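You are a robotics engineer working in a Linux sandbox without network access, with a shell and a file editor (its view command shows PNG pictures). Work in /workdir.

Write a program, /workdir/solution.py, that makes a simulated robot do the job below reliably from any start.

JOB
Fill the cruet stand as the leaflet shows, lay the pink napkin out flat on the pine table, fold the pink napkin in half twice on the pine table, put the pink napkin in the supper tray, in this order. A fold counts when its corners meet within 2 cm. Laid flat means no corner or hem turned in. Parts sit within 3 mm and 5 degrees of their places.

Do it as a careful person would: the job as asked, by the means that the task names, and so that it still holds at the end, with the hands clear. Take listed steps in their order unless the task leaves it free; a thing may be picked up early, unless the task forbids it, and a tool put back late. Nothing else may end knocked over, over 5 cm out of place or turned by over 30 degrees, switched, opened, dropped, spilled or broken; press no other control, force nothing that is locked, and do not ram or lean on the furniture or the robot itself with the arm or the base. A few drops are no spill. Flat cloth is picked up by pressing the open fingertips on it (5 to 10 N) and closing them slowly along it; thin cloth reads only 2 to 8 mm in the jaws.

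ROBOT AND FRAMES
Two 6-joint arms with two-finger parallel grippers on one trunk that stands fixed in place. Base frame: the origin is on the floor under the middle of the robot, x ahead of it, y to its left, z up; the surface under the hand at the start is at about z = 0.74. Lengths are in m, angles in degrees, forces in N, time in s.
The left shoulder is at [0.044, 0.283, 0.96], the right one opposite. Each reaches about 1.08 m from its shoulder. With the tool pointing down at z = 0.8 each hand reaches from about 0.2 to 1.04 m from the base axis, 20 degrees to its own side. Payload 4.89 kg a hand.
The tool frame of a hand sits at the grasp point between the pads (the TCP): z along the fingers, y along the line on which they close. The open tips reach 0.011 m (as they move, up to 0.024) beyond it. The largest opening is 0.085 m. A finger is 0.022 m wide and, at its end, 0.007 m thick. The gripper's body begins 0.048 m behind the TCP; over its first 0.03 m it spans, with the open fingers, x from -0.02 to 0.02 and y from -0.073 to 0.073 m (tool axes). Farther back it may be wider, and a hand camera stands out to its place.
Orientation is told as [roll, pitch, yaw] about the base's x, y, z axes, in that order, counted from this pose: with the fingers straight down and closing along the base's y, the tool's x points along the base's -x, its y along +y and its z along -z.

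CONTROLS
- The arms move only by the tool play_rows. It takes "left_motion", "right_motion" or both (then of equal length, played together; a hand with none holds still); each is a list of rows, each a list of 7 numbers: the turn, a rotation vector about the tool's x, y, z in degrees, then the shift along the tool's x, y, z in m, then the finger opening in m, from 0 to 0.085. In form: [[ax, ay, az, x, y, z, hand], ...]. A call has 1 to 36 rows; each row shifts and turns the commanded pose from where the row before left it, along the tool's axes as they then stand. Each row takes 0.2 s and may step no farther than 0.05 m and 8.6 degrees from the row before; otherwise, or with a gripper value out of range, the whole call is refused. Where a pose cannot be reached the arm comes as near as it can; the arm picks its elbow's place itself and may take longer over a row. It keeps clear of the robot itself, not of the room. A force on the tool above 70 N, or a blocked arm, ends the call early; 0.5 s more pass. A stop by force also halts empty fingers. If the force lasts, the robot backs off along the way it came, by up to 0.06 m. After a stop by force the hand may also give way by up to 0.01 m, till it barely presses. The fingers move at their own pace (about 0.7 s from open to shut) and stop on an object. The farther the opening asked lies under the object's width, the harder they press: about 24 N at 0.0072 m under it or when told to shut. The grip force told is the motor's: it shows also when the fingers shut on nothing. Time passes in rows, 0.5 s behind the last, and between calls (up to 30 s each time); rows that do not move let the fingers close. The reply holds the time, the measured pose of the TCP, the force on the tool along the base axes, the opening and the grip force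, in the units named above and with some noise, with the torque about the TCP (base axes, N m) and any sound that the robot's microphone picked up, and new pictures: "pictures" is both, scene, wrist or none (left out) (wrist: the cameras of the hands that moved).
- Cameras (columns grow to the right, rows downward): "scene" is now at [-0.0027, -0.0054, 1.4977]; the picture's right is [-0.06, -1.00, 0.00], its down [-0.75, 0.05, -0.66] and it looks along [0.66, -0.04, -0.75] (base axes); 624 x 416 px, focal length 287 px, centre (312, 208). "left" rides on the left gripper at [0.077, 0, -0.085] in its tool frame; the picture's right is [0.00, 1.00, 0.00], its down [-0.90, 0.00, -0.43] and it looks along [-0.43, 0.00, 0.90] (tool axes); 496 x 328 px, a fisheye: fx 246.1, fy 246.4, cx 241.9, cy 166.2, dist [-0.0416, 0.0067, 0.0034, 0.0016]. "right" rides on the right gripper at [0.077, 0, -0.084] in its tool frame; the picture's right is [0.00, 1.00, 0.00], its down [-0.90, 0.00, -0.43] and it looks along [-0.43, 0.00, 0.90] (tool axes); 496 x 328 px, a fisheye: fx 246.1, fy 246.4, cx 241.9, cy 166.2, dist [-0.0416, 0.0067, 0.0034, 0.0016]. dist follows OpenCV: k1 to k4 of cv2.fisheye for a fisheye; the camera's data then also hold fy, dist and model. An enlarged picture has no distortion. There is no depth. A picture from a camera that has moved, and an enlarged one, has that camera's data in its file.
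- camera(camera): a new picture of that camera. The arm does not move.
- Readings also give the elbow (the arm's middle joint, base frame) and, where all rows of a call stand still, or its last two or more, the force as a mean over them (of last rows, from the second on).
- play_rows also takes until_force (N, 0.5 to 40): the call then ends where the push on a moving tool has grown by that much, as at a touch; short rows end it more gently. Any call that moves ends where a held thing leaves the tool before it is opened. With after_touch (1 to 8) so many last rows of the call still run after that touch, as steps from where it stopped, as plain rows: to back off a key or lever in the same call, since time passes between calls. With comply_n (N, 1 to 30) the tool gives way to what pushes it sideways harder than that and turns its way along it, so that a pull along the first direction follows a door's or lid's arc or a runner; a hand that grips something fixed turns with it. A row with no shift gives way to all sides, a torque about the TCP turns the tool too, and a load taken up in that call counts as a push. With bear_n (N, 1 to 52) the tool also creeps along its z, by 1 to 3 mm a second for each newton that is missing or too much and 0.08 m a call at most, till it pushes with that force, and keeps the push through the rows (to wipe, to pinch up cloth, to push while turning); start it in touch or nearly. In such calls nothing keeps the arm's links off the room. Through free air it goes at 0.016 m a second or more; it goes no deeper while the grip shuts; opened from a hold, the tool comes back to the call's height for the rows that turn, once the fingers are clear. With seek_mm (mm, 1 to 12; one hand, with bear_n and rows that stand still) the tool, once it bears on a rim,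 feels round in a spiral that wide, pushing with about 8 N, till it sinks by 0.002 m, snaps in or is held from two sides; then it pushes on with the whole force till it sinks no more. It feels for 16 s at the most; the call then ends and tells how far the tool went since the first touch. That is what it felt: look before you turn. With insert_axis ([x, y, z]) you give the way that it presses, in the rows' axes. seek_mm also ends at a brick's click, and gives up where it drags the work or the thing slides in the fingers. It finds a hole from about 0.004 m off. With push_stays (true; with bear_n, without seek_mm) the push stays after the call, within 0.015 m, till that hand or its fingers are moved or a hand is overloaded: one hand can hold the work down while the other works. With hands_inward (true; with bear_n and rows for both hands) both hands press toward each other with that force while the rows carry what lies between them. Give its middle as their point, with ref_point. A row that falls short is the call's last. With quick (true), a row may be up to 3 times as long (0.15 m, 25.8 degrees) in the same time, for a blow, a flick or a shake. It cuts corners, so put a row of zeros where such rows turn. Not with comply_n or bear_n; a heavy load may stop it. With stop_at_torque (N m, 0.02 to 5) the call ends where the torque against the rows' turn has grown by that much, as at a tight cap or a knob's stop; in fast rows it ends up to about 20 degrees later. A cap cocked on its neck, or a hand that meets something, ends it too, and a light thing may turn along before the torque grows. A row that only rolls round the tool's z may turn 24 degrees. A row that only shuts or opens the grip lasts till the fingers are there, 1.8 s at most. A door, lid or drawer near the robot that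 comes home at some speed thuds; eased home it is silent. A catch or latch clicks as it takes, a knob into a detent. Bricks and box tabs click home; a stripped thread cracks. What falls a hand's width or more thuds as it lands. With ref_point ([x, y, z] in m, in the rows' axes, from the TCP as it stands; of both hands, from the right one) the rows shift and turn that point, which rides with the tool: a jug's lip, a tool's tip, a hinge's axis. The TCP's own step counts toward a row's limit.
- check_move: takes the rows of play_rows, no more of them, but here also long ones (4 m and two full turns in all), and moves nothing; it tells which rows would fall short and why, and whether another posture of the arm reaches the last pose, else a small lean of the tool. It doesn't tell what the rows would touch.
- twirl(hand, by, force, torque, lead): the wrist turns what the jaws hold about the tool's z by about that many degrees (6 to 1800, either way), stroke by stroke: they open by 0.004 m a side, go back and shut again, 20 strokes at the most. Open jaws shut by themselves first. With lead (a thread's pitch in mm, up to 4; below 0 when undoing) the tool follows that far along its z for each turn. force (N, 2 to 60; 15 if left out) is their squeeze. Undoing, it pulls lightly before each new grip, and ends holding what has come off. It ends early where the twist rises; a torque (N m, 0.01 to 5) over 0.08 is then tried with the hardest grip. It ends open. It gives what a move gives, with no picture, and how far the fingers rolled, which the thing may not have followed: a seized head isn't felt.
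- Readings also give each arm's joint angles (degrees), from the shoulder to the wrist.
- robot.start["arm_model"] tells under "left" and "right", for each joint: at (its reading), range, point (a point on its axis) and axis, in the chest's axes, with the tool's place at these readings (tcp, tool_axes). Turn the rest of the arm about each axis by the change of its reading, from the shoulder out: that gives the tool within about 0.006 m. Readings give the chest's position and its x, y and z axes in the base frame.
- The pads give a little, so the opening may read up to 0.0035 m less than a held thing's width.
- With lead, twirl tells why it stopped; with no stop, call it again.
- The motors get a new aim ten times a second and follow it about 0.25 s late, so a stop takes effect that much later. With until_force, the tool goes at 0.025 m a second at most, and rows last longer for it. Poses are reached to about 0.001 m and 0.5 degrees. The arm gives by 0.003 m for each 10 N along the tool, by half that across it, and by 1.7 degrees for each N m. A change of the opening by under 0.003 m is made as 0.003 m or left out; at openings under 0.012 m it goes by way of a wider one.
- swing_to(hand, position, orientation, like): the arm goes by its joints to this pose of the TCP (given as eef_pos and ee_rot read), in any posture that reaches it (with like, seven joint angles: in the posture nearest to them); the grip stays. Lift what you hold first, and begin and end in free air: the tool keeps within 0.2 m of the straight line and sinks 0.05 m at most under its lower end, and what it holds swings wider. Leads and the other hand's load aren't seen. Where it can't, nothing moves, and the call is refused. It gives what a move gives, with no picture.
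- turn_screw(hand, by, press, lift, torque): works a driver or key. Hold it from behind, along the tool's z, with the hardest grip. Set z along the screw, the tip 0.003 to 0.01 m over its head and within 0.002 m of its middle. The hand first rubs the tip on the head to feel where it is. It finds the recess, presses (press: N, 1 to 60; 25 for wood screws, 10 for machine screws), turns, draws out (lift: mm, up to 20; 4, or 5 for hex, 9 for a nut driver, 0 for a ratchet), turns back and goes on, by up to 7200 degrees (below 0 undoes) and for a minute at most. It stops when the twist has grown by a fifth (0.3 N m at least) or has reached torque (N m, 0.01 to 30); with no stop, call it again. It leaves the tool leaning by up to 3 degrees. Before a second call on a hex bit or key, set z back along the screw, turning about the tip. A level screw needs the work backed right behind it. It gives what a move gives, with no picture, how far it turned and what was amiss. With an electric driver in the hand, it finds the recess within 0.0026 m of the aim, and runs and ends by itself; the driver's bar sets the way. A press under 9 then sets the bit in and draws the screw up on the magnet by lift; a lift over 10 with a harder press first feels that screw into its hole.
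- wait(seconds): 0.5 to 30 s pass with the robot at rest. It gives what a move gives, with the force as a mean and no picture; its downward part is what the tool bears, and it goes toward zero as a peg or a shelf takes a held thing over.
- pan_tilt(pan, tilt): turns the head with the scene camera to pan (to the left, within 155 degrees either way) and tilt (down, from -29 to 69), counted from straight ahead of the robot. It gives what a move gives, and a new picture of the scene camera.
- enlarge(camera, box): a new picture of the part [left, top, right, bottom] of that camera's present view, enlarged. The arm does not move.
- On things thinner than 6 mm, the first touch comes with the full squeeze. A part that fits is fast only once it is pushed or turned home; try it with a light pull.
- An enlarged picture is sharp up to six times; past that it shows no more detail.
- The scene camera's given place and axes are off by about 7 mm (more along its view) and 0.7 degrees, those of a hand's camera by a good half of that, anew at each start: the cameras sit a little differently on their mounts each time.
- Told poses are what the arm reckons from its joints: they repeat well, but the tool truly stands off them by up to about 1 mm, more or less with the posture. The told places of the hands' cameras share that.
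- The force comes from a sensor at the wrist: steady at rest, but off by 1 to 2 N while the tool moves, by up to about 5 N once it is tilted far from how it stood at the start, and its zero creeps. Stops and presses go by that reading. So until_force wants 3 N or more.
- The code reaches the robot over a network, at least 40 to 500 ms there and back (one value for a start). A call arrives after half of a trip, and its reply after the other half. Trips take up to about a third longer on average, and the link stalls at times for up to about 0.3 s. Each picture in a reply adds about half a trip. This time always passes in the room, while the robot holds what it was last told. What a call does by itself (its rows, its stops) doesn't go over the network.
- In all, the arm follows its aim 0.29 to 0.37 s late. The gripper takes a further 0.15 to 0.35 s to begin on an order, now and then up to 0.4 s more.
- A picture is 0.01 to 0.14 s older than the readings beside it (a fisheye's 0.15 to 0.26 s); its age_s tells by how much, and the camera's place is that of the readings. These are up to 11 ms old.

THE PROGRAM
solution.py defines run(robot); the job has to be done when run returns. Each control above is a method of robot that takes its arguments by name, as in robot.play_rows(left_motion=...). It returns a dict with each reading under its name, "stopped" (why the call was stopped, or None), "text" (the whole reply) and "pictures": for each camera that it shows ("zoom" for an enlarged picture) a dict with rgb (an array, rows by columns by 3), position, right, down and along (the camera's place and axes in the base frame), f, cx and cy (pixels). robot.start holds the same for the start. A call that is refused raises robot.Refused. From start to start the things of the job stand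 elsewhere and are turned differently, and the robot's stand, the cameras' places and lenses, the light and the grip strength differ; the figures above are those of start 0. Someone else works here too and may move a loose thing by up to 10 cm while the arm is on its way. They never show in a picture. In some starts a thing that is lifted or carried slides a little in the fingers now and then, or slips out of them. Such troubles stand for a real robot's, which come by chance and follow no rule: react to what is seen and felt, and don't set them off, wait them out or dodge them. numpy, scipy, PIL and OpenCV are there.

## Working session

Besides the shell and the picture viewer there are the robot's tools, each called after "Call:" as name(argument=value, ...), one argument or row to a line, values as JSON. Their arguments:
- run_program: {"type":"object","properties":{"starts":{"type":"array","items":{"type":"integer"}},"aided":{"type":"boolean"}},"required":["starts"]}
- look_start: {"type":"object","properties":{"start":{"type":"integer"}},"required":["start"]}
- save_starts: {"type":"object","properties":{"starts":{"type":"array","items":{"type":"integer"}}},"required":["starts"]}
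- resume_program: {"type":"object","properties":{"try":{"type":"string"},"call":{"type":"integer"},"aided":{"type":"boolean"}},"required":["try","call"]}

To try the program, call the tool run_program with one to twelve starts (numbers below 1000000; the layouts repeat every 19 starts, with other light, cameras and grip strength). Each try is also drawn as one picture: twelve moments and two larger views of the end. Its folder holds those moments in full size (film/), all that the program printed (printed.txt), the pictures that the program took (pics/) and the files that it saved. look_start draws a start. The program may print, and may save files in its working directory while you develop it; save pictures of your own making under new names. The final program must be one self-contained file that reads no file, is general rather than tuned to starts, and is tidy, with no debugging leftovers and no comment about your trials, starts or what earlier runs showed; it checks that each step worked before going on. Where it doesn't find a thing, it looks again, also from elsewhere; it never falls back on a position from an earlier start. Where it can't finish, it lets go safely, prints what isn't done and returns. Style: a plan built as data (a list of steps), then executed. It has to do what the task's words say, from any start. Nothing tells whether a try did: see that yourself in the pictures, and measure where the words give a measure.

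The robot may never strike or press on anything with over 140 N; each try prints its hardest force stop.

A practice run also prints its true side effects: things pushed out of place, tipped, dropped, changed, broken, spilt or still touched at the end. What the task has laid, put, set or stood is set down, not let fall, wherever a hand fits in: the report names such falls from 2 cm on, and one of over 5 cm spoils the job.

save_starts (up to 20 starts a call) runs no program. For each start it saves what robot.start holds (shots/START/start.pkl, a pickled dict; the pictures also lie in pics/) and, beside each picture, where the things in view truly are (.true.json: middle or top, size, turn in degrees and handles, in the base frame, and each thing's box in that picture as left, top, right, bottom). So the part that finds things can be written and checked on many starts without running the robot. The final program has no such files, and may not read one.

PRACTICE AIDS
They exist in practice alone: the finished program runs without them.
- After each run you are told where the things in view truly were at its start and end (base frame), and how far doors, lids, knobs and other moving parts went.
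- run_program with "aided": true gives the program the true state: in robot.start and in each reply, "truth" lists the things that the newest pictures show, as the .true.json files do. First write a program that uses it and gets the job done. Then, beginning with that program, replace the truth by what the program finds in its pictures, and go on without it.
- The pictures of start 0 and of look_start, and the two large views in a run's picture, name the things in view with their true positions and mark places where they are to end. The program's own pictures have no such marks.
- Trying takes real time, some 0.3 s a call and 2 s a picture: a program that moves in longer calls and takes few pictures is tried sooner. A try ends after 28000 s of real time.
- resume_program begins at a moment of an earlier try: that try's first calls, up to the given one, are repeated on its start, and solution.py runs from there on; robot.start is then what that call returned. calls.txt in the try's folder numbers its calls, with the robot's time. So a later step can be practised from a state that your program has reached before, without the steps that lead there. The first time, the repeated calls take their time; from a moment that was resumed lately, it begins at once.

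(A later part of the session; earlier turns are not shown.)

Call:
run_program(
  starts=[202,203,204,205,206,207,208,209,210,211,212,213],
)

```text
start 202: the program ran to its end; ended at 1328 s after 739 calls; force stops 0; side effects: none; picture: runs/065_start202/film.png
truly, at the start (base frame, m): cruet stand middle [0.866, 0.33, 0.779], turned -87.0 degrees; salt pot middle [0.518, 0.385, 0.773], turned 47.0 degrees; pepper pot middle [0.494, 0.29, 0.773], turned 113.0 degrees; vinegar bottle middle [0.644, 0.221, 0.789], turned 23.0 degrees; oil bottle middle [0.587, 0.585, 0.789], turned 160.0 degrees; mustard pot middle [0.767, 0.505, 0.761], turned 52.0 degrees; mustard lid middle [0.724, 0.338, 0.753], turned 99.0 degrees; pink napkin middle [0.632, 0.04, 0.757], its own corners [[0.674, 0.115, 0.741], [0.702, 0.001, 0.741], [0.546, -0.039, 0.741], [0.516, 0.092, 0.743]], 26% lying open; pine table top [0.8, 0.08, 0.74], turned -90.0 degrees; supper tray top [0.64, -0.259, 0.744], turned -90.0 degrees; supper tray middle [0.64, -0.259, 0.749], turned -90.0 degrees
truly, at the end (base frame, m): cruet stand middle [0.866, 0.33, 0.779], turned -87.0 degrees; salt pot middle [0.858, 0.428, 0.781], turned 37.0 degrees; pepper pot middle [0.86, 0.382, 0.781], turned 55.0 degrees; vinegar bottle middle [0.863, 0.334, 0.797], turned 23.0 degrees; oil bottle middle [0.865, 0.285, 0.797], turned -153.0 degrees; mustard pot middle [0.867, 0.233, 0.769], turned -2.0 degrees; mustard lid middle [0.867, 0.233, 0.796], turned 19.0 degrees; pink napkin middle [0.636, -0.251, 0.747], its own corners [[0.563, -0.181, 0.749], [0.582, -0.188, 0.747], [0.564, -0.175, 0.746], [0.564, -0.182, 0.745]], 27% lying open; pine table top [0.8, 0.08, 0.74],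 turned -90.0 degrees; supper tray top [0.64, -0.259, 0.744], turned -90.0 degrees
Could not lay the napkin out flat: the napkin does not lie flat.
Could not lay the napkin out flat: the napkin hangs over the table's edge.
Could not lay the napkin out flat: the napkin hangs over the table's edge.
The job is done.

start 203: the program ran to its end; ended at 293 s after 163 calls; force stops 0; side effects: pressed on wall garden east with the arm or base; picture: runs/065_start203/film.png
truly, at the start (base frame, m): cruet stand middle [0.74, 0.368, 0.779], turned 32.0 degrees; salt pot middle [0.658, 0.21, 0.773], turned -3.0 degrees; pepper pot middle [0.473, 0.244, 0.773], turned -36.0 degrees; vinegar bottle middle [0.572, 0.472, 0.789], turned -13.0 degrees; oil bottle middle [0.463, 0.382, 0.789], turned -51.0 degrees; mustard pot middle [0.466, 0.123, 0.761], turned 125.0 degrees; mustard lid middle [0.572, 0.126, 0.753], turned 80.0 degrees; pink napkin middle [0.629, -0.057, 0.759], its own corners [[0.625, 0.011, 0.746], [0.701, -0.057, 0.741], [0.617, -0.174, 0.741], [0.5, -0.049, 0.741]], 27% lying open; pine table top [0.75, -0.07, 0.74], turned -90.0 degrees; supper tray top [0.714, -0.387, 0.744], turned -94.0 degrees; supper tray middle [0.714, -0.387, 0.749], turned -94.0 degrees; cruet leaflet middle [0.904, 0.001, 0.873], turned -78.0 degrees
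truly, at the end (base frame, m): cruet stand middle [0.74, 0.368, 0.779], turned 32.0 degrees; salt pot middle [0.658, 0.314, 0.781], turned -7.0 degrees; pepper pot middle [0.698, 0.337, 0.781], turned 19.0 degrees; vinegar bottle middle [0.737, 0.362, 0.797], turned -63.0 degrees; oil bottle middle [0.461, 0.452, 0.758], turned 2.0 degrees; mustard pot middle [0.466, 0.123, 0.761], turned 125.0 degrees; mustard lid middle [0.572, 0.126, 0.753], turned 80.0 degrees; pink napkin middle [0.629, -0.057, 0.759], its own corners [[0.625, 0.011, 0.746], [0.701, -0.057, 0.741], [0.617, -0.174, 0.741], [0.5, -0.049, 0.741]], 27% lying open; pine table top [0.75, -0.07, 0.74], turned -90.0 degrees; supper tray top [0.714, -0.387, 0.744], turned -94.0 degrees
Could not set the oil bottle in its place in the cruet stand: stopped in row 5 (left hand): the held thing left the tool; the commanded pose is now the measured one.
Could not set the oil bottle in its place in the cruet stand: stopped in row 15 (left hand): the arm was blocked (forearm on something outside); the commanded pose is now the measured one.
Could not set the oil bottle in its place in the cruet stand: stopped in row 15 (left hand): the arm was blocked (forearm on something outside); the commanded pose is now the measured one.
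Could not set the oil bottle in its place in the cruet stand: stopped in row 15 (left hand): the arm was blocked (forearm on something outside); the commanded pose is now the measured one.
Could not set the oil bottle in its place in the cruet stand: stopped in row 15 (left hand): the arm was blocked (forearm on something outside); the commanded pose is now the measured one.
Could not set the oil bottle in its place in the cruet stand: stopped in row 15 (left hand): the arm was blocked (forearm on something outside); the commanded pose is now the measured one.
Could not set the oil bottle in its place in the cruet stand: stopped in row 15 (left hand): the arm was blocked (forearm on something outside); the commanded pose is now the measured one.
Could not set the oil bottle in its place in the cruet stand: stopped in row 15 (left hand): the arm was blocked (forearm on something outside); the commanded pose is now the measured one.
Not done: set the oil bottle in its place in the cruet stand; set the mustard pot in its place in the cruet stand; set the mustard lid in its place in the cruet stand; make room for the napkin; lay the napkin out flat; fold the napkin in half; fold the napkin in half again; turn the napkin's open corner to the table's edge; put the tray back, if it was moved aside; put the napkin in the tray.

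start 204: the program ran to its end; ended at 647 s after 335 calls; force stops 0; side effects: none; picture: runs/065_start204/film.png
truly, at the start (base frame, m): cruet stand middle [0.832, 0.41, 0.779], turned -97.0 degrees; salt pot middle [0.576, 0.492, 0.773], turned 70.0 degrees; pepper pot middle [0.611, 0.146, 0.773], turned 166.0 degrees; vinegar bottle middle [0.679, 0.576, 0.789], turned -28.0 degrees; oil bottle middle [0.641, 0.448, 0.789], turned -58.0 degrees; mustard pot middle [0.675, 0.352, 0.761], turned -14.0 degrees; mustard lid middle [0.679, 0.232, 0.753], turned 19.0 degrees; pink napkin middle [0.682, -0.047, 0.756], its own corners [[0.701, 0.04, 0.741], [0.745, -0.08, 0.741], [0.645, -0.164, 0.741], [0.554, -0.008, 0.741]], 28% lying open; pine table top [0.8, 0.03, 0.74], turned -90.0 degrees; supper tray top [0.741, -0.358, 0.744], turned -108.0 degrees; supper tray middle [0.741, -0.358, 0.749], turned -108.0 degrees
truly, at the end (base frame, m): cruet stand middle [0.832, 0.41, 0.779], turned -97.0 degrees; salt pot middle [0.84, 0.506, 0.781], turned 70.0 degrees; pepper pot middle [0.834, 0.463, 0.781], turned 96.0 degrees; vinegar bottle middle [0.828, 0.414, 0.797], turned -28.0 degrees; oil bottle middle [0.822, 0.366, 0.797], turned -18.0 degrees; mustard pot middle [0.816, 0.315, 0.769], turned 36.0 degrees; mustard lid middle [0.816, 0.315, 0.796], turned 99.0 degrees; pink napkin middle [0.742, -0.356, 0.747], its own corners [[0.694, -0.265, 0.749], [0.696, -0.263, 0.745], [0.697, -0.264, 0.748], [0.702, -0.266, 0.75]], 26% lying open; pine table top [0.8, 0.03, 0.74], turned -90.0 degrees; supper tray top [0.741, -0.358, 0.744], turned -108.0 degrees
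Could not set the mustard pot in its place in the cruet stand: the fingers met something on their way down to the mustard pot.
The job is done.

start 205: the program ran to its end; ended at 659 s after 360 calls; force stops 0; side effects: none; picture: runs/065_start205/film.png
truly, at the start (base frame, m): cruet stand middle [0.847, 0.229, 0.779], turned 65.0 degrees; salt pot middle [0.74, 0.415, 0.773], turned -68.0 degrees; pepper pot middle [0.721, 0.084, 0.773], turned -103.0 degrees; vinegar bottle middle [0.62, 0.276, 0.789], turned 34.0 degrees; oil bottle middle [0.807, -0.034, 0.789], turned 109.0 degrees; mustard pot middle [0.592, 0.101, 0.761], turned 79.0 degrees; mustard lid middle [0.547, 0.252, 0.753], turned 69.0 degrees; pink napkin middle [0.69, -0.058, 0.758], its own corners [[0.693, 0.03, 0.741], [0.741, -0.095, 0.741], [0.635, -0.18, 0.741], [0.545, -0.027, 0.742]], 36% lying open; pine table top [0.85, -0.07, 0.74], turned -90.0 degrees; supper tray top [0.792, -0.404, 0.744], turned -110.0 degrees; supper tray middle [0.792, -0.404, 0.749], turned -110.0 degrees
truly, at the end (base frame, m): cruet stand middle [0.847, 0.229, 0.779], turned 65.0 degrees; salt pot middle [0.807, 0.138, 0.781], turned -67.0 degrees; pepper pot middle [0.827, 0.18, 0.781], turned -103.0 degrees; vinegar bottle middle [0.846, 0.224, 0.797], turned 14.0 degrees; oil bottle middle [0.868, 0.268, 0.797], turned 139.0 degrees; mustard pot middle [0.89, 0.315, 0.769], turned 109.0 degrees; mustard lid middle [0.89, 0.315, 0.796], turned 129.0 degrees; pink napkin middle [0.802, -0.403, 0.746], its own corners [[0.754, -0.309, 0.745], [0.759, -0.311, 0.749], [0.755, -0.313, 0.746], [0.756, -0.317, 0.746]], 26% lying open; pine table top [0.85, -0.07, 0.74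], turned -90.0 degrees; supper tray top [0.795, -0.407, 0.744], turned -110.0 degrees
The job is done.

start 206: the program ran to its end; ended at 564 s after 360 calls; force stops 0; side effects: none; picture: runs/065_start206/film.png
truly, at the start (base frame, m): cruet stand middle [0.623, 0.09, 0.779], turned 20.0 degrees; salt pot middle [0.541, 0.223, 0.773], turned -83.0 degrees; pepper pot middle [0.655, 0.423, 0.773], turned 66.0 degrees; vinegar bottle middle [0.692, 0.356, 0.789], turned 32.0 degrees; oil bottle middle [0.66, 0.26, 0.789], turned 32.0 degrees; mustard pot middle [0.844, 0.388, 0.761], turned 80.0 degrees; mustard lid middle [0.828, 0.189, 0.753], turned -5.0 degrees; pink napkin middle [0.647, -0.103, 0.758], its own corners [[0.632, -0.026, 0.741], [0.72, -0.087, 0.741], [0.625, -0.215, 0.741], [0.511, -0.124, 0.741]], 26% lying open; pine table top [0.75, -0.07, 0.74], turned -90.0 degrees; supper tray top [0.748, -0.44, 0.744], turned -110.0 degrees; supper tray middle [0.748, -0.44, 0.749], turned -110.0 degrees
truly, at the end (base frame, m): cruet stand middle [0.623, 0.09, 0.779], turned 20.0 degrees; salt pot middle [0.531, 0.053, 0.781], turned -83.0 degrees; pepper pot middle [0.573, 0.068, 0.781], turned 126.0 degrees; vinegar bottle middle [0.62, 0.085, 0.797], turned -28.0 degrees; oil bottle middle [0.666, 0.102, 0.797], turned 11.0 degrees; mustard pot middle [0.714, 0.121, 0.769], turned 79.0 degrees; mustard lid middle [0.714, 0.121, 0.796], turned 5.0 degrees; pink napkin middle [0.749, -0.439, 0.747], its own corners [[0.711, -0.344, 0.748], [0.708, -0.342, 0.745], [0.711, -0.346, 0.751], [0.709, -0.349, 0.749]], 26% lying open; pine table top [0.75, -0.07, 0.74], turned -90.0 degrees; supper tray top [0.75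, -0.443, 0.744], turned -111.0 degrees
The job is done.

start 207: the program ran to its end; ended at 688 s after 396 calls; force stops 0; side effects: none; picture: runs/065_start207/film.png
truly, at the start (base frame, m): cruet stand middle [0.754, 0.204, 0.779], turned 78.0 degrees; salt pot middle [0.53, 0.459, 0.773], turned -42.0 degrees; pepper pot middle [0.639, 0.284, 0.773], turned -81.0 degrees; vinegar bottle middle [0.536, 0.204, 0.789], turned -84.0 degrees; oil bottle middle [0.534, 0.377, 0.789], turned -144.0 degrees; mustard pot middle [0.45, 0.233, 0.761], turned -104.0 degrees; mustard lid middle [0.788, 0.406, 0.753], turned 5.0 degrees; pink napkin middle [0.576, -0.026, 0.759], its own corners [[0.611, 0.08, 0.741], [0.649, -0.048, 0.741], [0.505, -0.126, 0.741], [0.445, 0.018, 0.741]], 30% lying open; pine table top [0.75, 0.03, 0.74], turned -90.0 degrees; supper tray top [0.664, -0.344, 0.744], turned -89.0 degrees; supper tray middle [0.664, -0.344, 0.749], turned -89.0 degrees
truly, at the end (base frame, m): cruet stand middle [0.754, 0.204, 0.779], turned 78.0 degrees; salt pot middle [0.737, 0.106, 0.781], turned -7.0 degrees; pepper pot middle [0.746, 0.152, 0.781], turned 97.0 degrees; vinegar bottle middle [0.754, 0.198, 0.797], turned -94.0 degrees; oil bottle middle [0.766, 0.246, 0.797], turned -104.0 degrees; mustard pot middle [0.776, 0.298, 0.769], turned -65.0 degrees; mustard lid middle [0.777, 0.298, 0.796], turned 76.0 degrees; pink napkin middle [0.661, -0.359, 0.746], its own corners [[0.587, -0.288, 0.746], [0.583, -0.287, 0.745], [0.587, -0.29, 0.752], [0.585, -0.299, 0.751]], 26% lying open; pine table top [0.75, 0.03, 0.74], turned -90.0 degrees; supper tray top [0.667, -0.36, 0.744], turned -88.0 degrees
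Could not set the pepper pot in its place in the cruet stand: stopped in row 6 (left hand): the held thing left the tool; the commanded pose is now the measured one.
Could not make room for the napkin: the tray has not followed the fingers.
The job is done.

start 208: the program ran to its end; ended at 571 s after 334 calls; force stops 0; side effects: none; picture: runs/065_start208/film.png
truly, at the start (base frame, m): cruet stand middle [0.808, 0.457, 0.779], turned 102.0 degrees; salt pot middle [0.701, 0.538, 0.773], turned -94.0 degrees; pepper pot middle [0.917, 0.312, 0.773], turned 61.0 degrees; vinegar bottle middle [0.749, 0.208, 0.789], turned 133.0 degrees; oil bottle middle [0.544, 0.444, 0.789], turned 173.0 degrees; mustard pot middle [0.62, 0.491, 0.761], turned 141.0 degrees; mustard lid middle [0.659, 0.393, 0.753], turned 117.0 degrees; pink napkin middle [0.75, -0.007, 0.758], its own corners [[0.78, 0.066, 0.741], [0.82, -0.047, 0.741], [0.669, -0.109, 0.741], [0.615, 0.026, 0.742]], 29% lying open; pine table top [0.85, 0.03, 0.74], turned -90.0 degrees; supper tray top [0.854, -0.25, 0.744], turned -67.0 degrees; supper tray middle [0.854, -0.25, 0.749], turned -67.0 degrees
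truly, at the end (base frame, m): cruet stand middle [0.808, 0.457, 0.779], turned 102.0 degrees; salt pot middle [0.831, 0.361, 0.781], turned -97.0 degrees; pepper pot middle [0.821, 0.405, 0.781], turned 11.0 degrees; vinegar bottle middle [0.812, 0.452, 0.797], turned 143.0 degrees; oil bottle middle [0.801, 0.501, 0.797], turned -126.0 degrees; mustard pot middle [0.791, 0.552, 0.769], turned 102.0 degrees; mustard lid middle [0.791, 0.552, 0.796], turned 47.0 degrees; pink napkin middle [0.86, -0.253, 0.747], its own corners [[0.763, -0.214, 0.753], [0.764, -0.207, 0.745], [0.767, -0.205, 0.75], [0.772, -0.211, 0.751]], 26% lying open; pine table top [0.85, 0.03, 0.74], turned -90.0 degrees; supper tray top [0.854, -0.25, 0.744], turned -67.0 degrees
The job is done.

start 209: the program ran to its end; ended at 641 s after 353 calls; force stops 0; side effects: none; picture: runs/065_start209/film.png
truly, at the start (base frame, m): cruet stand middle [0.801, 0.15, 0.779], turned 98.0 degrees; salt pot middle [0.519, 0.144, 0.773], turned 45.0 degrees; pepper pot middle [0.678, 0.044, 0.773], turned 111.0 degrees; vinegar bottle middle [0.547, 0.269, 0.789], turned -36.0 degrees; oil bottle middle [0.704, 0.301, 0.789], turned 66.0 degrees; mustard pot middle [0.623, 0.156, 0.761], turned -88.0 degrees; mustard lid middle [0.73, 0.394, 0.753], turned -131.0 degrees; pink napkin middle [0.659, -0.098, 0.757], its own corners [[0.669, 0.0, 0.741], [0.736, -0.101, 0.741], [0.603, -0.222, 0.741], [0.529, -0.084, 0.741]], 27% lying open; pine table top [0.8, -0.07, 0.74], turned -90.0 degrees; supper tray top [0.721, -0.388, 0.744], turned -106.0 degrees; supper tray middle [0.721, -0.388, 0.749], turned -106.0 degrees; cruet leaflet middle [1.0, 0.098, 0.873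], turned -87.0 degrees
truly, at the end (base frame, m): cruet stand middle [0.801, 0.149, 0.779], turned 98.0 degrees; salt pot middle [0.817, 0.052, 0.781], turned 45.0 degrees; pepper pot middle [0.81, 0.098, 0.781], turned 131.0 degrees; vinegar bottle middle [0.804, 0.144, 0.797], turned -36.0 degrees; oil bottle middle [0.796, 0.195, 0.797], turned 126.0 degrees; mustard pot middle [0.79, 0.245, 0.769], turned -138.0 degrees; mustard lid middle [0.79, 0.245, 0.796], turned 149.0 degrees; pink napkin middle [0.721, -0.386, 0.747], its own corners [[0.668, -0.298, 0.745], [0.671, -0.302, 0.748], [0.669, -0.298, 0.746], [0.667, -0.304, 0.746]], 26% lying open; pine table top [0.8, -0.07, 0.74], turned -90.0 degrees; supper tray top [0.711, -0.389, 0.744], turned -105.0 degrees
The job is done.

start 210: the program ran to its end; ended at 554 s after 332 calls; force stops 0; side effects: none; picture: runs/065_start210/film.png
truly, at the start (base frame, m): cruet stand middle [0.809, 0.396, 0.779], turned -73.0 degrees; salt pot middle [0.82, 0.2, 0.773], turned -47.0 degrees; pepper pot middle [0.661, 0.102, 0.773], turned 53.0 degrees; vinegar bottle middle [0.523, 0.191, 0.789], turned -33.0 degrees; oil bottle middle [0.55, 0.1, 0.789], turned 84.0 degrees; mustard pot middle [0.515, 0.275, 0.761], turned -31.0 degrees; mustard lid middle [0.729, 0.181, 0.753], turned -131.0 degrees; pink napkin middle [0.683, -0.03, 0.759], its own corners [[0.666, 0.043, 0.741], [0.752, -0.042, 0.741], [0.634, -0.139, 0.741], [0.548, -0.072, 0.741]], 26% lying open; pine table top [0.8, -0.02, 0.74], turned -90.0 degrees; supper tray top [0.634, -0.378, 0.744], turned -89.0 degrees; supper tray middle [0.634, -0.378, 0.749], turned -89.0 degrees
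truly, at the end (base frame, m): cruet stand middle [0.809, 0.396, 0.779], turned -73.0 degrees; salt pot middle [0.777, 0.489, 0.781], turned -47.0 degrees; pepper pot middle [0.79, 0.445, 0.781], turned 73.0 degrees; vinegar bottle middle [0.804, 0.399, 0.797], turned -23.0 degrees; oil bottle middle [0.82, 0.351, 0.797], turned 154.0 degrees; mustard pot middle [0.833, 0.304, 0.769], turned -71.0 degrees; mustard lid middle [0.833, 0.303, 0.796], turned 158.0 degrees; pink napkin middle [0.631, -0.371, 0.746], its own corners [[0.553, -0.299, 0.751], [0.556, -0.298, 0.745], [0.556, -0.301, 0.752], [0.555, -0.307, 0.751]], 26% lying open; pine table top [0.8, -0.02, 0.74], turned -90.0 degrees; supper tray top [0.634, -0.378, 0.744], turned -89.0 degrees
The job is done.

start 211: the program ran to its end; ended at 574 s after 338 calls; force stops 0; side effects: none; picture: runs/065_start211/film.png
truly, at the start (base frame, m): cruet stand middle [0.713, 0.416, 0.779], turned 89.0 degrees; salt pot middle [0.601, 0.253, 0.773], turned -48.0 degrees; pepper pot middle [0.54, 0.557, 0.773], turned -32.0 degrees; vinegar bottle middle [0.464, 0.532, 0.789], turned -45.0 degrees; oil bottle middle [0.411, 0.429, 0.789], turned -55.0 degrees; mustard pot middle [0.421, 0.288, 0.761], turned 2.0 degrees; mustard lid middle [0.605, 0.428, 0.753], turned -136.0 degrees; pink napkin middle [0.521, 0.106, 0.76], its own corners [[0.561, 0.167, 0.741], [0.575, 0.04, 0.743], [0.431, 0.024, 0.741], [0.403, 0.149, 0.741]], 25% lying open; pine table top [0.7, 0.08, 0.74], turned -90.0 degrees; supper tray top [0.681, -0.297, 0.744], turned -73.0 degrees; supper tray middle [0.681, -0.297, 0.749], turned -73.0 degrees
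truly, at the end (base frame, m): cruet stand middle [0.713, 0.416, 0.779], turned 89.0 degrees; salt pot middle [0.713, 0.318, 0.781], turned -48.0 degrees; pepper pot middle [0.714, 0.363, 0.781], turned -101.0 degrees; vinegar bottle middle [0.715, 0.41, 0.797], turned -45.0 degrees; oil bottle middle [0.717, 0.46, 0.797], turned 2.0 degrees; mustard pot middle [0.717, 0.512, 0.769], turned -58.0 degrees; mustard lid middle [0.717, 0.512, 0.796], turned -56.0 degrees; pink napkin middle [0.68, -0.296, 0.747], its own corners [[0.586, -0.253, 0.756], [0.588, -0.251, 0.745], [0.589, -0.249, 0.753], [0.595, -0.25, 0.752]], 26% lying open; pine table top [0.7, 0.08, 0.74], turned -90.0 degrees; supper tray top [0.681, -0.297, 0.744], turned -73.0 degrees
Could not lay the napkin out flat: the right hand does not hold the napkin.
The job is done.

start 212: the program ran to its end; ended at 590 s after 357 calls; force stops 0; side effects: none; picture: runs/065_start212/film.png
truly, at the start (base frame, m): cruet stand middle [0.678, 0.243, 0.779], turned -39.0 degrees; salt pot middle [0.854, 0.368, 0.773], turned -83.0 degrees; pepper pot middle [0.689, 0.415, 0.773], turned 114.0 degrees; vinegar bottle middle [0.779, 0.458, 0.789], turned 138.0 degrees; oil bottle middle [0.543, 0.388, 0.789], turned -88.0 degrees; mustard pot middle [0.509, 0.248, 0.761], turned -17.0 degrees; mustard lid middle [0.605, 0.483, 0.753], turned 15.0 degrees; pink napkin middle [0.675, -0.011, 0.758], its own corners [[0.689, 0.09, 0.741], [0.753, -0.003, 0.741], [0.625, -0.128, 0.741], [0.542, -0.003, 0.741]], 27% lying open; pine table top [0.8, 0.03, 0.74], turned -90.0 degrees; supper tray top [0.765, -0.349, 0.744], turned -72.0 degrees; supper tray middle [0.765, -0.349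, 0.749], turned -72.0 degrees
truly, at the end (base frame, m): cruet stand middle [0.678, 0.244, 0.779], turned -39.0 degrees; salt pot middle [0.599, 0.304, 0.781], turned -83.0 degrees; pepper pot middle [0.634, 0.276, 0.781], turned 94.0 degrees; vinegar bottle middle [0.672, 0.244, 0.797], turned -172.0 degrees; oil bottle middle [0.709, 0.212, 0.797], turned -98.0 degrees; mustard pot middle [0.749, 0.181, 0.769], turned -17.0 degrees; mustard lid middle [0.749, 0.181, 0.796], turned -24.0 degrees; pink napkin middle [0.767, -0.342, 0.747], its own corners [[0.673, -0.302, 0.745], [0.67, -0.305, 0.746], [0.671, -0.299, 0.746], [0.67, -0.306, 0.745]], 26% lying open; pine table top [0.8, 0.03, 0.74], turned -90.0 degrees; supper tray top [0.765, -0.349, 0.744], turned -72.0 degrees
The job is done.

start 213: the program ran to its end; ended at 555 s after 325 calls; force stops 0; side effects: none; picture: runs/065_start213/film.png
truly, at the start (base frame, m): cruet stand middle [0.784, 0.389, 0.779], turned -109.0 degrees; salt pot middle [0.591, 0.169, 0.773], turned -102.0 degrees; pepper pot middle [0.583, 0.302, 0.773], turned 34.0 degrees; vinegar bottle middle [0.543, 0.388, 0.789], turned -69.0 degrees; oil bottle middle [0.604, 0.378, 0.789], turned 178.0 degrees; mustard pot middle [0.623, 0.569, 0.761], turned 112.0 degrees; mustard lid middle [0.455, 0.446, 0.753], turned -162.0 degrees; pink napkin middle [0.556, 0.036, 0.76], its own corners [[0.59, 0.12, 0.741], [0.626, 0.009, 0.741], [0.524, -0.072, 0.741], [0.423, 0.09, 0.741]], 30% lying open; pine table top [0.75, 0.03, 0.74], turned -90.0 degrees; supper tray top [0.707, -0.247, 0.744], turned -99.0 degrees; supper tray middle [0.707, -0.247, 0.749], turned -99.0 degrees
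truly, at the end (base frame, m): cruet stand middle [0.783, 0.389, 0.779], turned -108.0 degrees; salt pot middle [0.81, 0.483, 0.781], turned -31.0 degrees; pepper pot middle [0.796, 0.442, 0.781], turned -116.0 degrees; vinegar bottle middle [0.781, 0.394, 0.797], turned -79.0 degrees; oil bottle middle [0.765, 0.347, 0.797], turned -152.0 degrees; mustard pot middle [0.748, 0.299, 0.769], turned 152.0 degrees; mustard lid middle [0.748, 0.299, 0.796], turned -92.0 degrees; pink napkin middle [0.706, -0.247, 0.747], its own corners [[0.643, -0.166, 0.75], [0.643, -0.161, 0.745], [0.645, -0.162, 0.747], [0.651, -0.166, 0.749]], 26% lying open; pine table top [0.75, 0.03, 0.74], turned -90.0 degrees; supper tray top [0.707, -0.247, 0.744], turned -99.0 degrees
The job is done.
```

View /workdir/runs/065_start203/film.png

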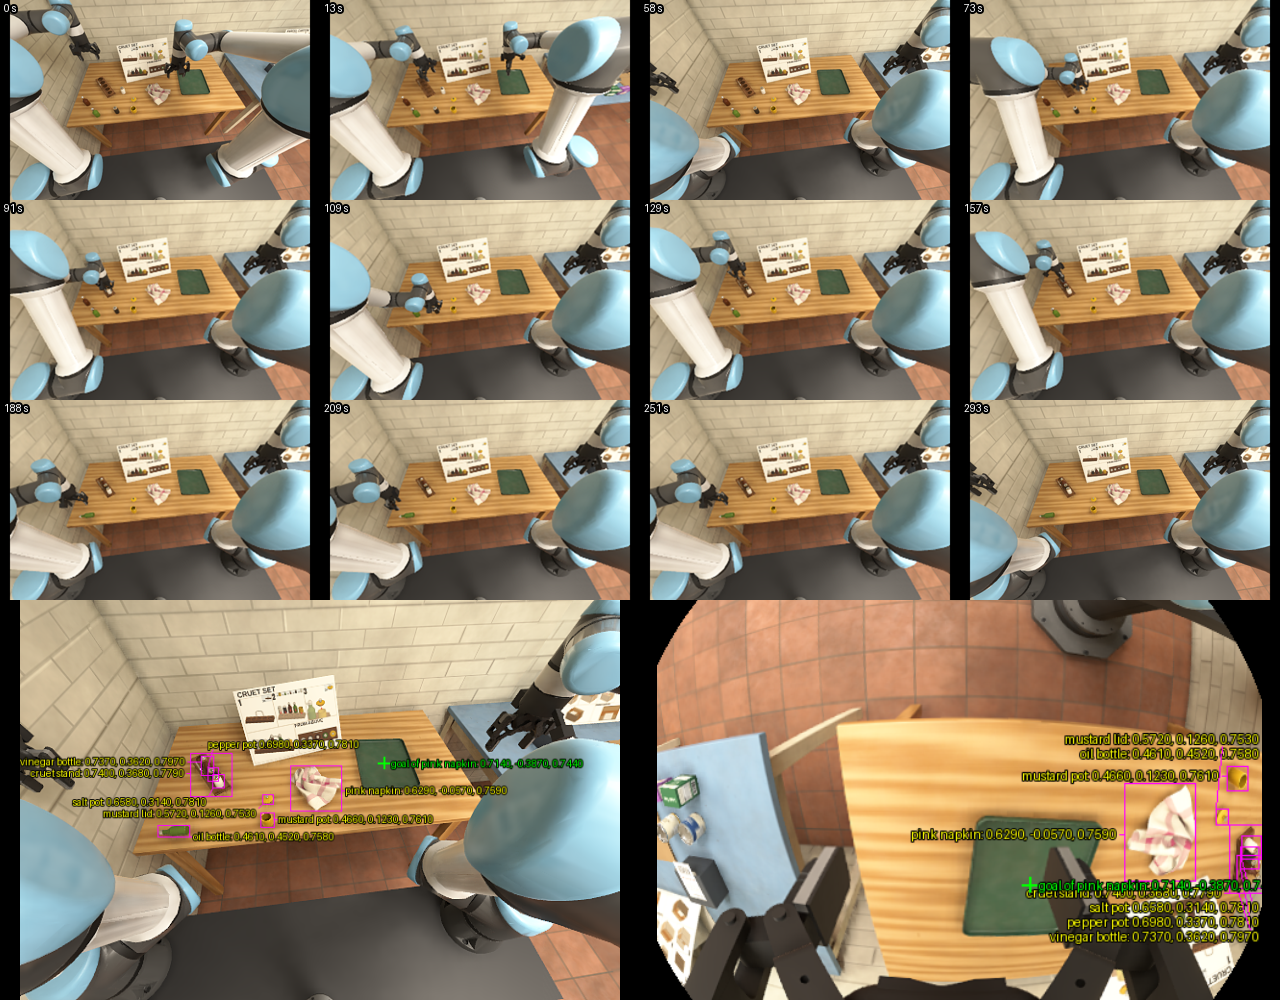

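```bash
cd /workdir && cat runs/065_start203/calls.txt | cut -c1-200 | sed -n 85,170p
```

```text
85 150.7 s play_rows
86 150.8 s enlarge
87 152.2 s play_rows
88 153.3 s play_rows
89 157.2 s play_rows
90 158.5 s play_rows
91 159.4 s play_rows
92 160.8 s play_rows
93 163.3 s play_rows
94 163.4 s enlarge
95 166.8 s play_rows
96 166.9 s enlarge
97 168.7 s play_rows
98 169.6 s play_rows
99 171.9 s play_rows
100 173.4 s play_rows
101 174.3 s play_rows
102 174.4 s enlarge
103 176.2 s play_rows
104 177.5 s play_rows
105 178.8 s play_rows
106 179.8 s play_rows
107 182.5 s play_rows
108 182.6 s enlarge
109 182.8 s enlarge
110 183.0 s enlarge
111 187.7 s play_rows
112 187.8 s enlarge
113 191.7 s play_rows
114 193.3 s play_rows
115 198.0 s play_rows
116 198.2 s enlarge
117 198.4 s enlarge
118 198.6 s enlarge
119 203.4 s play_rows
120 203.5 s enlarge
121 207.3 s play_rows
122 208.8 s play_rows
123 213.6 s play_rows
124 213.7 s enlarge
125 213.9 s enlarge
126 214.1 s enlarge
127 218.6 s play_rows
128 218.8 s enlarge
129 223.5 s play_rows
130 225.0 s play_rows
131 229.7 s play_rows
132 229.9 s enlarge
133 230.1 s enlarge
134 230.3 s enlarge
135 235.1 s play_rows
136 235.3 s enlarge
137 239.1 s play_rows
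138 240.7 s play_rows
139 245.4 s play_rows
140 245.5 s enlarge
141 245.7 s enlarge
142 245.9 s enlarge
143 250.7 s play_rows
144 250.8 s enlarge
145 254.7 s play_rows
146 256.2 s play_rows
147 261.0 s play_rows
148 261.4 s enlarge
149 261.6 s enlarge
150 261.7 s enlarge
151 266.6 s play_rows
152 266.7 s enlarge
153 271.4 s play_rows
154 272.9 s play_rows
155 277.6 s play_rows
156 277.7 s enlarge
157 277.9 s enlarge
158 278.1 s enlarge
159 282.9 s play_rows
160 283.0 s enlarge
161 286.9 s play_rows
162 288.5 s play_rows
163 293.2 s play_rows
```

```bash
cd /workdir && wc -l dev/p*.py && cat dev/p3*.py
```

```text
   165 dev/p1_views.py
   113 dev/p2_calib.py
   222 dev/p3_robot.py
   486 dev/p4_find.py
   251 dev/p5_scene.py
   321 dev/p6_cruet.py
   192 dev/p7_cloth.py
   643 dev/p8_napkin.py
    68 dev/p9_plan.py
  2461 total


# ---------------------------------------------------------------- the robot

class Trouble(Exception):
    """A step did not go as meant; the caller looks again and tries anew."""


Pose = namedtuple("Pose", "position axes opening", defaults=(None, None, None))

ROW_TIME, ROWS_PER_CALL, ROW_SHIFT, ROW_TURN = 0.2, 36, 0.048, 8.3
WIDE_OPEN = 0.085
LOAD_GONE, ARMS_MEET = "the held thing left the tool", "would meet the other arm"
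ARM_LENGTH, WRIST_LENGTH, WRIST_AHEAD, WRIST_ASIDE, SHOULDER_ROOM = 0.817, 0.242, 0.1, 0.133, 0.277


def completed(pose, before):
    """The pose with the fields that it leaves open taken from the one before."""
    return Pose(*(old if new is None else new for old, new in zip(before, pose)))


def in_step(stations):
    """Each hand's list of poses, from a list that tells where the hands are together."""
    return {hand: [station[hand] for station in stations] for hand in stations[0]}


def row_between(before, after):
    turn = Rotation.from_matrix(before.axes.T @ after.axes).as_rotvec(degrees=True)
    shift = before.axes.T @ (after.position - before.position)
    return [round(float(value), 6) for value in (*turn, *shift, after.opening)]


def fingertip(opening):
    """How far the fingertips reach beyond the TCP."""
    return float(np.interp(opening, [0.0, 0.02, 0.04, 0.06, 0.085], [0.0245, 0.024, 0.022, 0.0185, 0.011]))


def yaw_of(axes):
    return heading(left_of(-axes[:2, 1]))


def raised(pose, height):
    return pose._replace(position=pose.position + [0, 0, height])


def drawn_back(pose):
    return pose._replace(position=pose.position - 0.034 * pose.axes[:, 2])


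def reach_to_spare(hand, position, axes=None):
    """How much farther out, or nearer to its own shoulder, the arm could bring this pose; below zero it is out of reach."""
    fingers = np.array([0.0, 0.0, -1.0]) if axes is None else axes[:, 2]
    cramped = distance((position - WRIST_LENGTH * fingers)[:2], [0.044, 0.42 * SIDE[hand]]) - SHOULDER_ROOM
    wrist = np.asarray(position) - (WRIST_LENGTH - 0.1) * fingers - [0.06, 0.42 * SIDE[hand], 0.96]
    out = np.sqrt(max(wrist[:2] @ wrist[:2] - WRIST_ASIDE ** 2, 0.0))
    lean = np.arcsin(np.clip(fingers[:2] @ unit(wrist[:2]), -1, 1))
    out -= WRIST_AHEAD * np.cos(lean) + 0.1 * np.sin(lean)
    up = wrist[2] + 0.1 * np.cos(lean) - WRIST_AHEAD * np.sin(lean)
    return min(ARM_LENGTH - float(np.hypot(out, up)), cramped)


def twist_to_spare(hand, position, yaw):
    """How much farther from this yaw the wrist could turn the hand, with the fingers down."""
    out = position[:2] - [0.06, 0.42 * SIDE[hand]]
    facing = heading(out) + SIDE[hand] * np.degrees(np.arcsin(min(WRIST_ASIDE / np.linalg.norm(out), 1.0)))
    return min(175 - abs(yaw - facing), 179 - abs(yaw))


class Rig:
    """The arms and cameras, with poses in the base frame and pictures that know their mount errors."""

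    def __init__(self, robot):
        self.robot = robot
        self.reading = robot.start
        self.errors = {camera: np.zeros(6) for camera in HANDS + ("scene",)}
        self.aim = {hand: self.pose(hand) for hand in HANDS}
        self.lens = dict(robot.start["pictures"])

    def pose(self, hand):
        roll, pitch, yaw = self.reading[f"{hand}_ee_rot"]
        return Pose(np.array(self.reading[f"{hand}_eef_pos"], float), tool_axes(yaw, pitch, roll),
                    min(self.width(hand), WIDE_OPEN))

    def tips(self, hand):
        """Where the shut fingertips are aimed."""
        return self.aim[hand].position + self.aim[hand].axes[:, 2] * fingertip(0.0)

    def width(self, hand):
        return float(self.reading[f"{hand}_gripper_width"])

    def arm_solids(self, hand):
        """The arm's links as convex sets of points."""
        model = self.robot.start["arm_model"][hand]
        turn, shift, joints = np.eye(3), np.array(self.reading["chest position"], float), []
        for point, axis, at, now in zip(model["point"], model["axis"], model["at"], self.reading[f"{hand}_joint angles"]):
            joints.append(shift + turn @ point)
            swing = turn_about(axis, now - at)
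            shift, turn = joints[-1] - turn @ swing @ point, turn @ swing
        pose = self.pose(hand)
        chain = [joints[3], joints[4], joints[5], pose.position - WRIST_LENGTH * pose.axes[:, 2], pose.position - 0.15 * pose.axes[:, 2]]
        ball = np.array([unit(way) for way in itertools.product((-1, 0, 1), repeat=3) if any(way)]) * 0.07
        return [np.vstack([a + ball, b + ball]) for a, b in zip(chain, chain[1:])]

    def move(self, paths, speed=0.24, rest=0, **options):
        """Lead each hand through its list of poses (a field left None stays), all hands in step.

        rest adds so many still rows. Returns why the move was stopped, or None.
        """
        aims = {hand: self.aim[hand] for hand in paths}
        steps = []
        for targets in zip(*paths.values()):
            ends = {hand: completed(target, aims[hand]) for hand, target in zip(paths, targets)}
            turns = {hand: Rotation.from_matrix(aims[hand].axes.T @ ends[hand].axes).as_rotvec() for hand in paths}
            count = int(np.ceil(max(
                max(distance(aims[hand].position, ends[hand].position) / min(speed * ROW_TIME, ROW_SHIFT),
                    np.degrees(np.linalg.norm(turns[hand])) / ROW_TURN, 1) for hand in paths) - 1e-6))
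            for part in np.arange(1, count + 1) / count:
                steps.append({hand: Pose(aims[hand].position + part * (ends[hand].position - aims[hand].position),
                                         aims[hand].axes @ Rotation.from_rotvec(part * turns[hand]).as_matrix(),
                                         ends[hand].opening) for hand in paths})
            aims = ends
        steps += [aims] * rest
        for first in range(0, len(steps), ROWS_PER_CALL):
            stopped = self._play(steps[first:first + ROWS_PER_CALL], options)
            if stopped:
                return stopped
        return None

    def _motions(self, steps):
        return {f"{hand}_motion": list(map(row_between, [self.aim[hand], *path], path)) for hand, path in in_step(steps).items()}

    def reaches(self, steps):
        """Whether the robot itself finds that the hands can go through these poses together."""
        return "every row is in reach" in self.robot.check_move(**self._motions(steps))["text"]

    def _play(self, steps, options):
        self.reading = self.robot.play_rows(**self._motions(steps), **options)
        self.aim.update(steps[-1])
        stopped = self.reading["stopped"]
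        for hand in steps[0]:
            short = distance(self.pose(hand).position, self.aim[hand].position) > 0.012
            if short and not stopped and "bear_n" not in options:
                stopped = f"the {hand} hand fell short"
        if stopped or "bear_n" in options:
            self.take_bearings(steps[0])
        return stopped

    def take_bearings(self, hands):
        """Reckon the next moves from where these hands are measured to be."""
        for hand in hands:
            self.aim[hand] = self.pose(hand)._replace(opening=self.aim[hand].opening)

    def go(self, paths, **options):
        """A move that has to reach its end."""
        stopped = self.move(paths, **options)
        if stopped:
            raise Trouble(stopped)

    def persist(self, paths, **options):
        """A move along or up from what is pressed on. The push falling away may stop it, as if a load had gone; it then goes on."""
        stopped = self.move(paths, **options)
        for _ in range(4):
            if stopped and LOAD_GONE in stopped:
                stopped = self.move({hand: path[-1:] for hand, path in paths.items()}, **options)
        if stopped:
            raise Trouble(stopped)

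    def settle(self, hands, rest=1):
        """Take out what is left between the aimed and the measured poses of hands in free air."""
        goals = {hand: self.aim[hand] for hand in hands}
        self.take_bearings(hands)
        self.go({hand: [goal] for hand, goal in goals.items()}, rest=rest)

    def draw_apart(self):
        """If the last move fell short because the arms were in each other's way, take the hands away from each other."""
        if ARMS_MEET in self.reading["text"]:
            left, right = (self.aim[hand].position for hand in HANDS)
            away = 0.05 * unit((left - right) * [1, 1, 0] + [0, 0.15, 0])
            self.move({hand: [Pose(self.aim[hand].position + SIDE[hand] * away + [0, 0, 0.01])] for hand in HANDS}, until_force=8)

    def grip(self, openings, **options):
        return self.move({hand: [Pose(opening=opening)] for hand, opening in openings.items()}, **options)

    def let_go(self, hands, opening):
        """Open the fingers and draw them back along their own line."""
        self.grip({hand: opening for hand in hands})
        self.persist({hand: [drawn_back(self.aim[hand])] for hand in hands}, speed=0.06)

    def turn_head(self, pan, tilt):
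        self.reading = self.robot.pan_tilt(pan=pan, tilt=tilt)
        self.lens["scene"] = self.reading["pictures"]["scene"]

    def picture(self, camera):
        self.lens[camera] = self.robot.camera(camera=camera)["pictures"][camera]
        return View(self.lens[camera], self.errors[camera])

    def camera_now(self, camera):
        """The camera as it stands now, for aiming; its picture is an old one."""
        lens = dict(self.lens[camera])
        if camera in HANDS:
            start = self.robot.start
            roll, pitch, yaw = start[f"{camera}_ee_rot"]
            pose, lens = self.pose(camera), dict(start["pictures"][camera])
            turn = pose.axes @ tool_axes(yaw, pitch, roll).T
            lens["position"] = pose.position + turn @ np.subtract(lens["position"], start[f"{camera}_eef_pos"])
            lens.update({key: turn @ np.asarray(lens[key]) for key in ("right", "down", "along")})
        return View(lens, self.errors[camera])

    def close_up(self, camera, points):
        """An enlarged picture that holds these points."""
        view = self.camera_now(camera)
        pixels = view.project(np.reshape(points, (-1, 3)))
        low = np.clip(np.floor(pixels.min(0)) - 2, 0, view.size - 24)
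        high = np.clip(np.ceil(pixels.max(0)) + 2, low + 24, view.size)
        reply = self.robot.enlarge(camera=camera, box=[int(value) for value in (*low, *high)])
        return View(reply["pictures"]["zoom"], self.errors[camera])


def box_around(centre, reach, height=0.0):
    """The corners of an upright box on the table."""
    corners = np.asarray(centre)[:2] + np.array([[1, 1], [1, -1], [-1, -1], [-1, 1]]) * reach
    return np.vstack([at_height(corners, 0.0), at_height(corners, height)])
```

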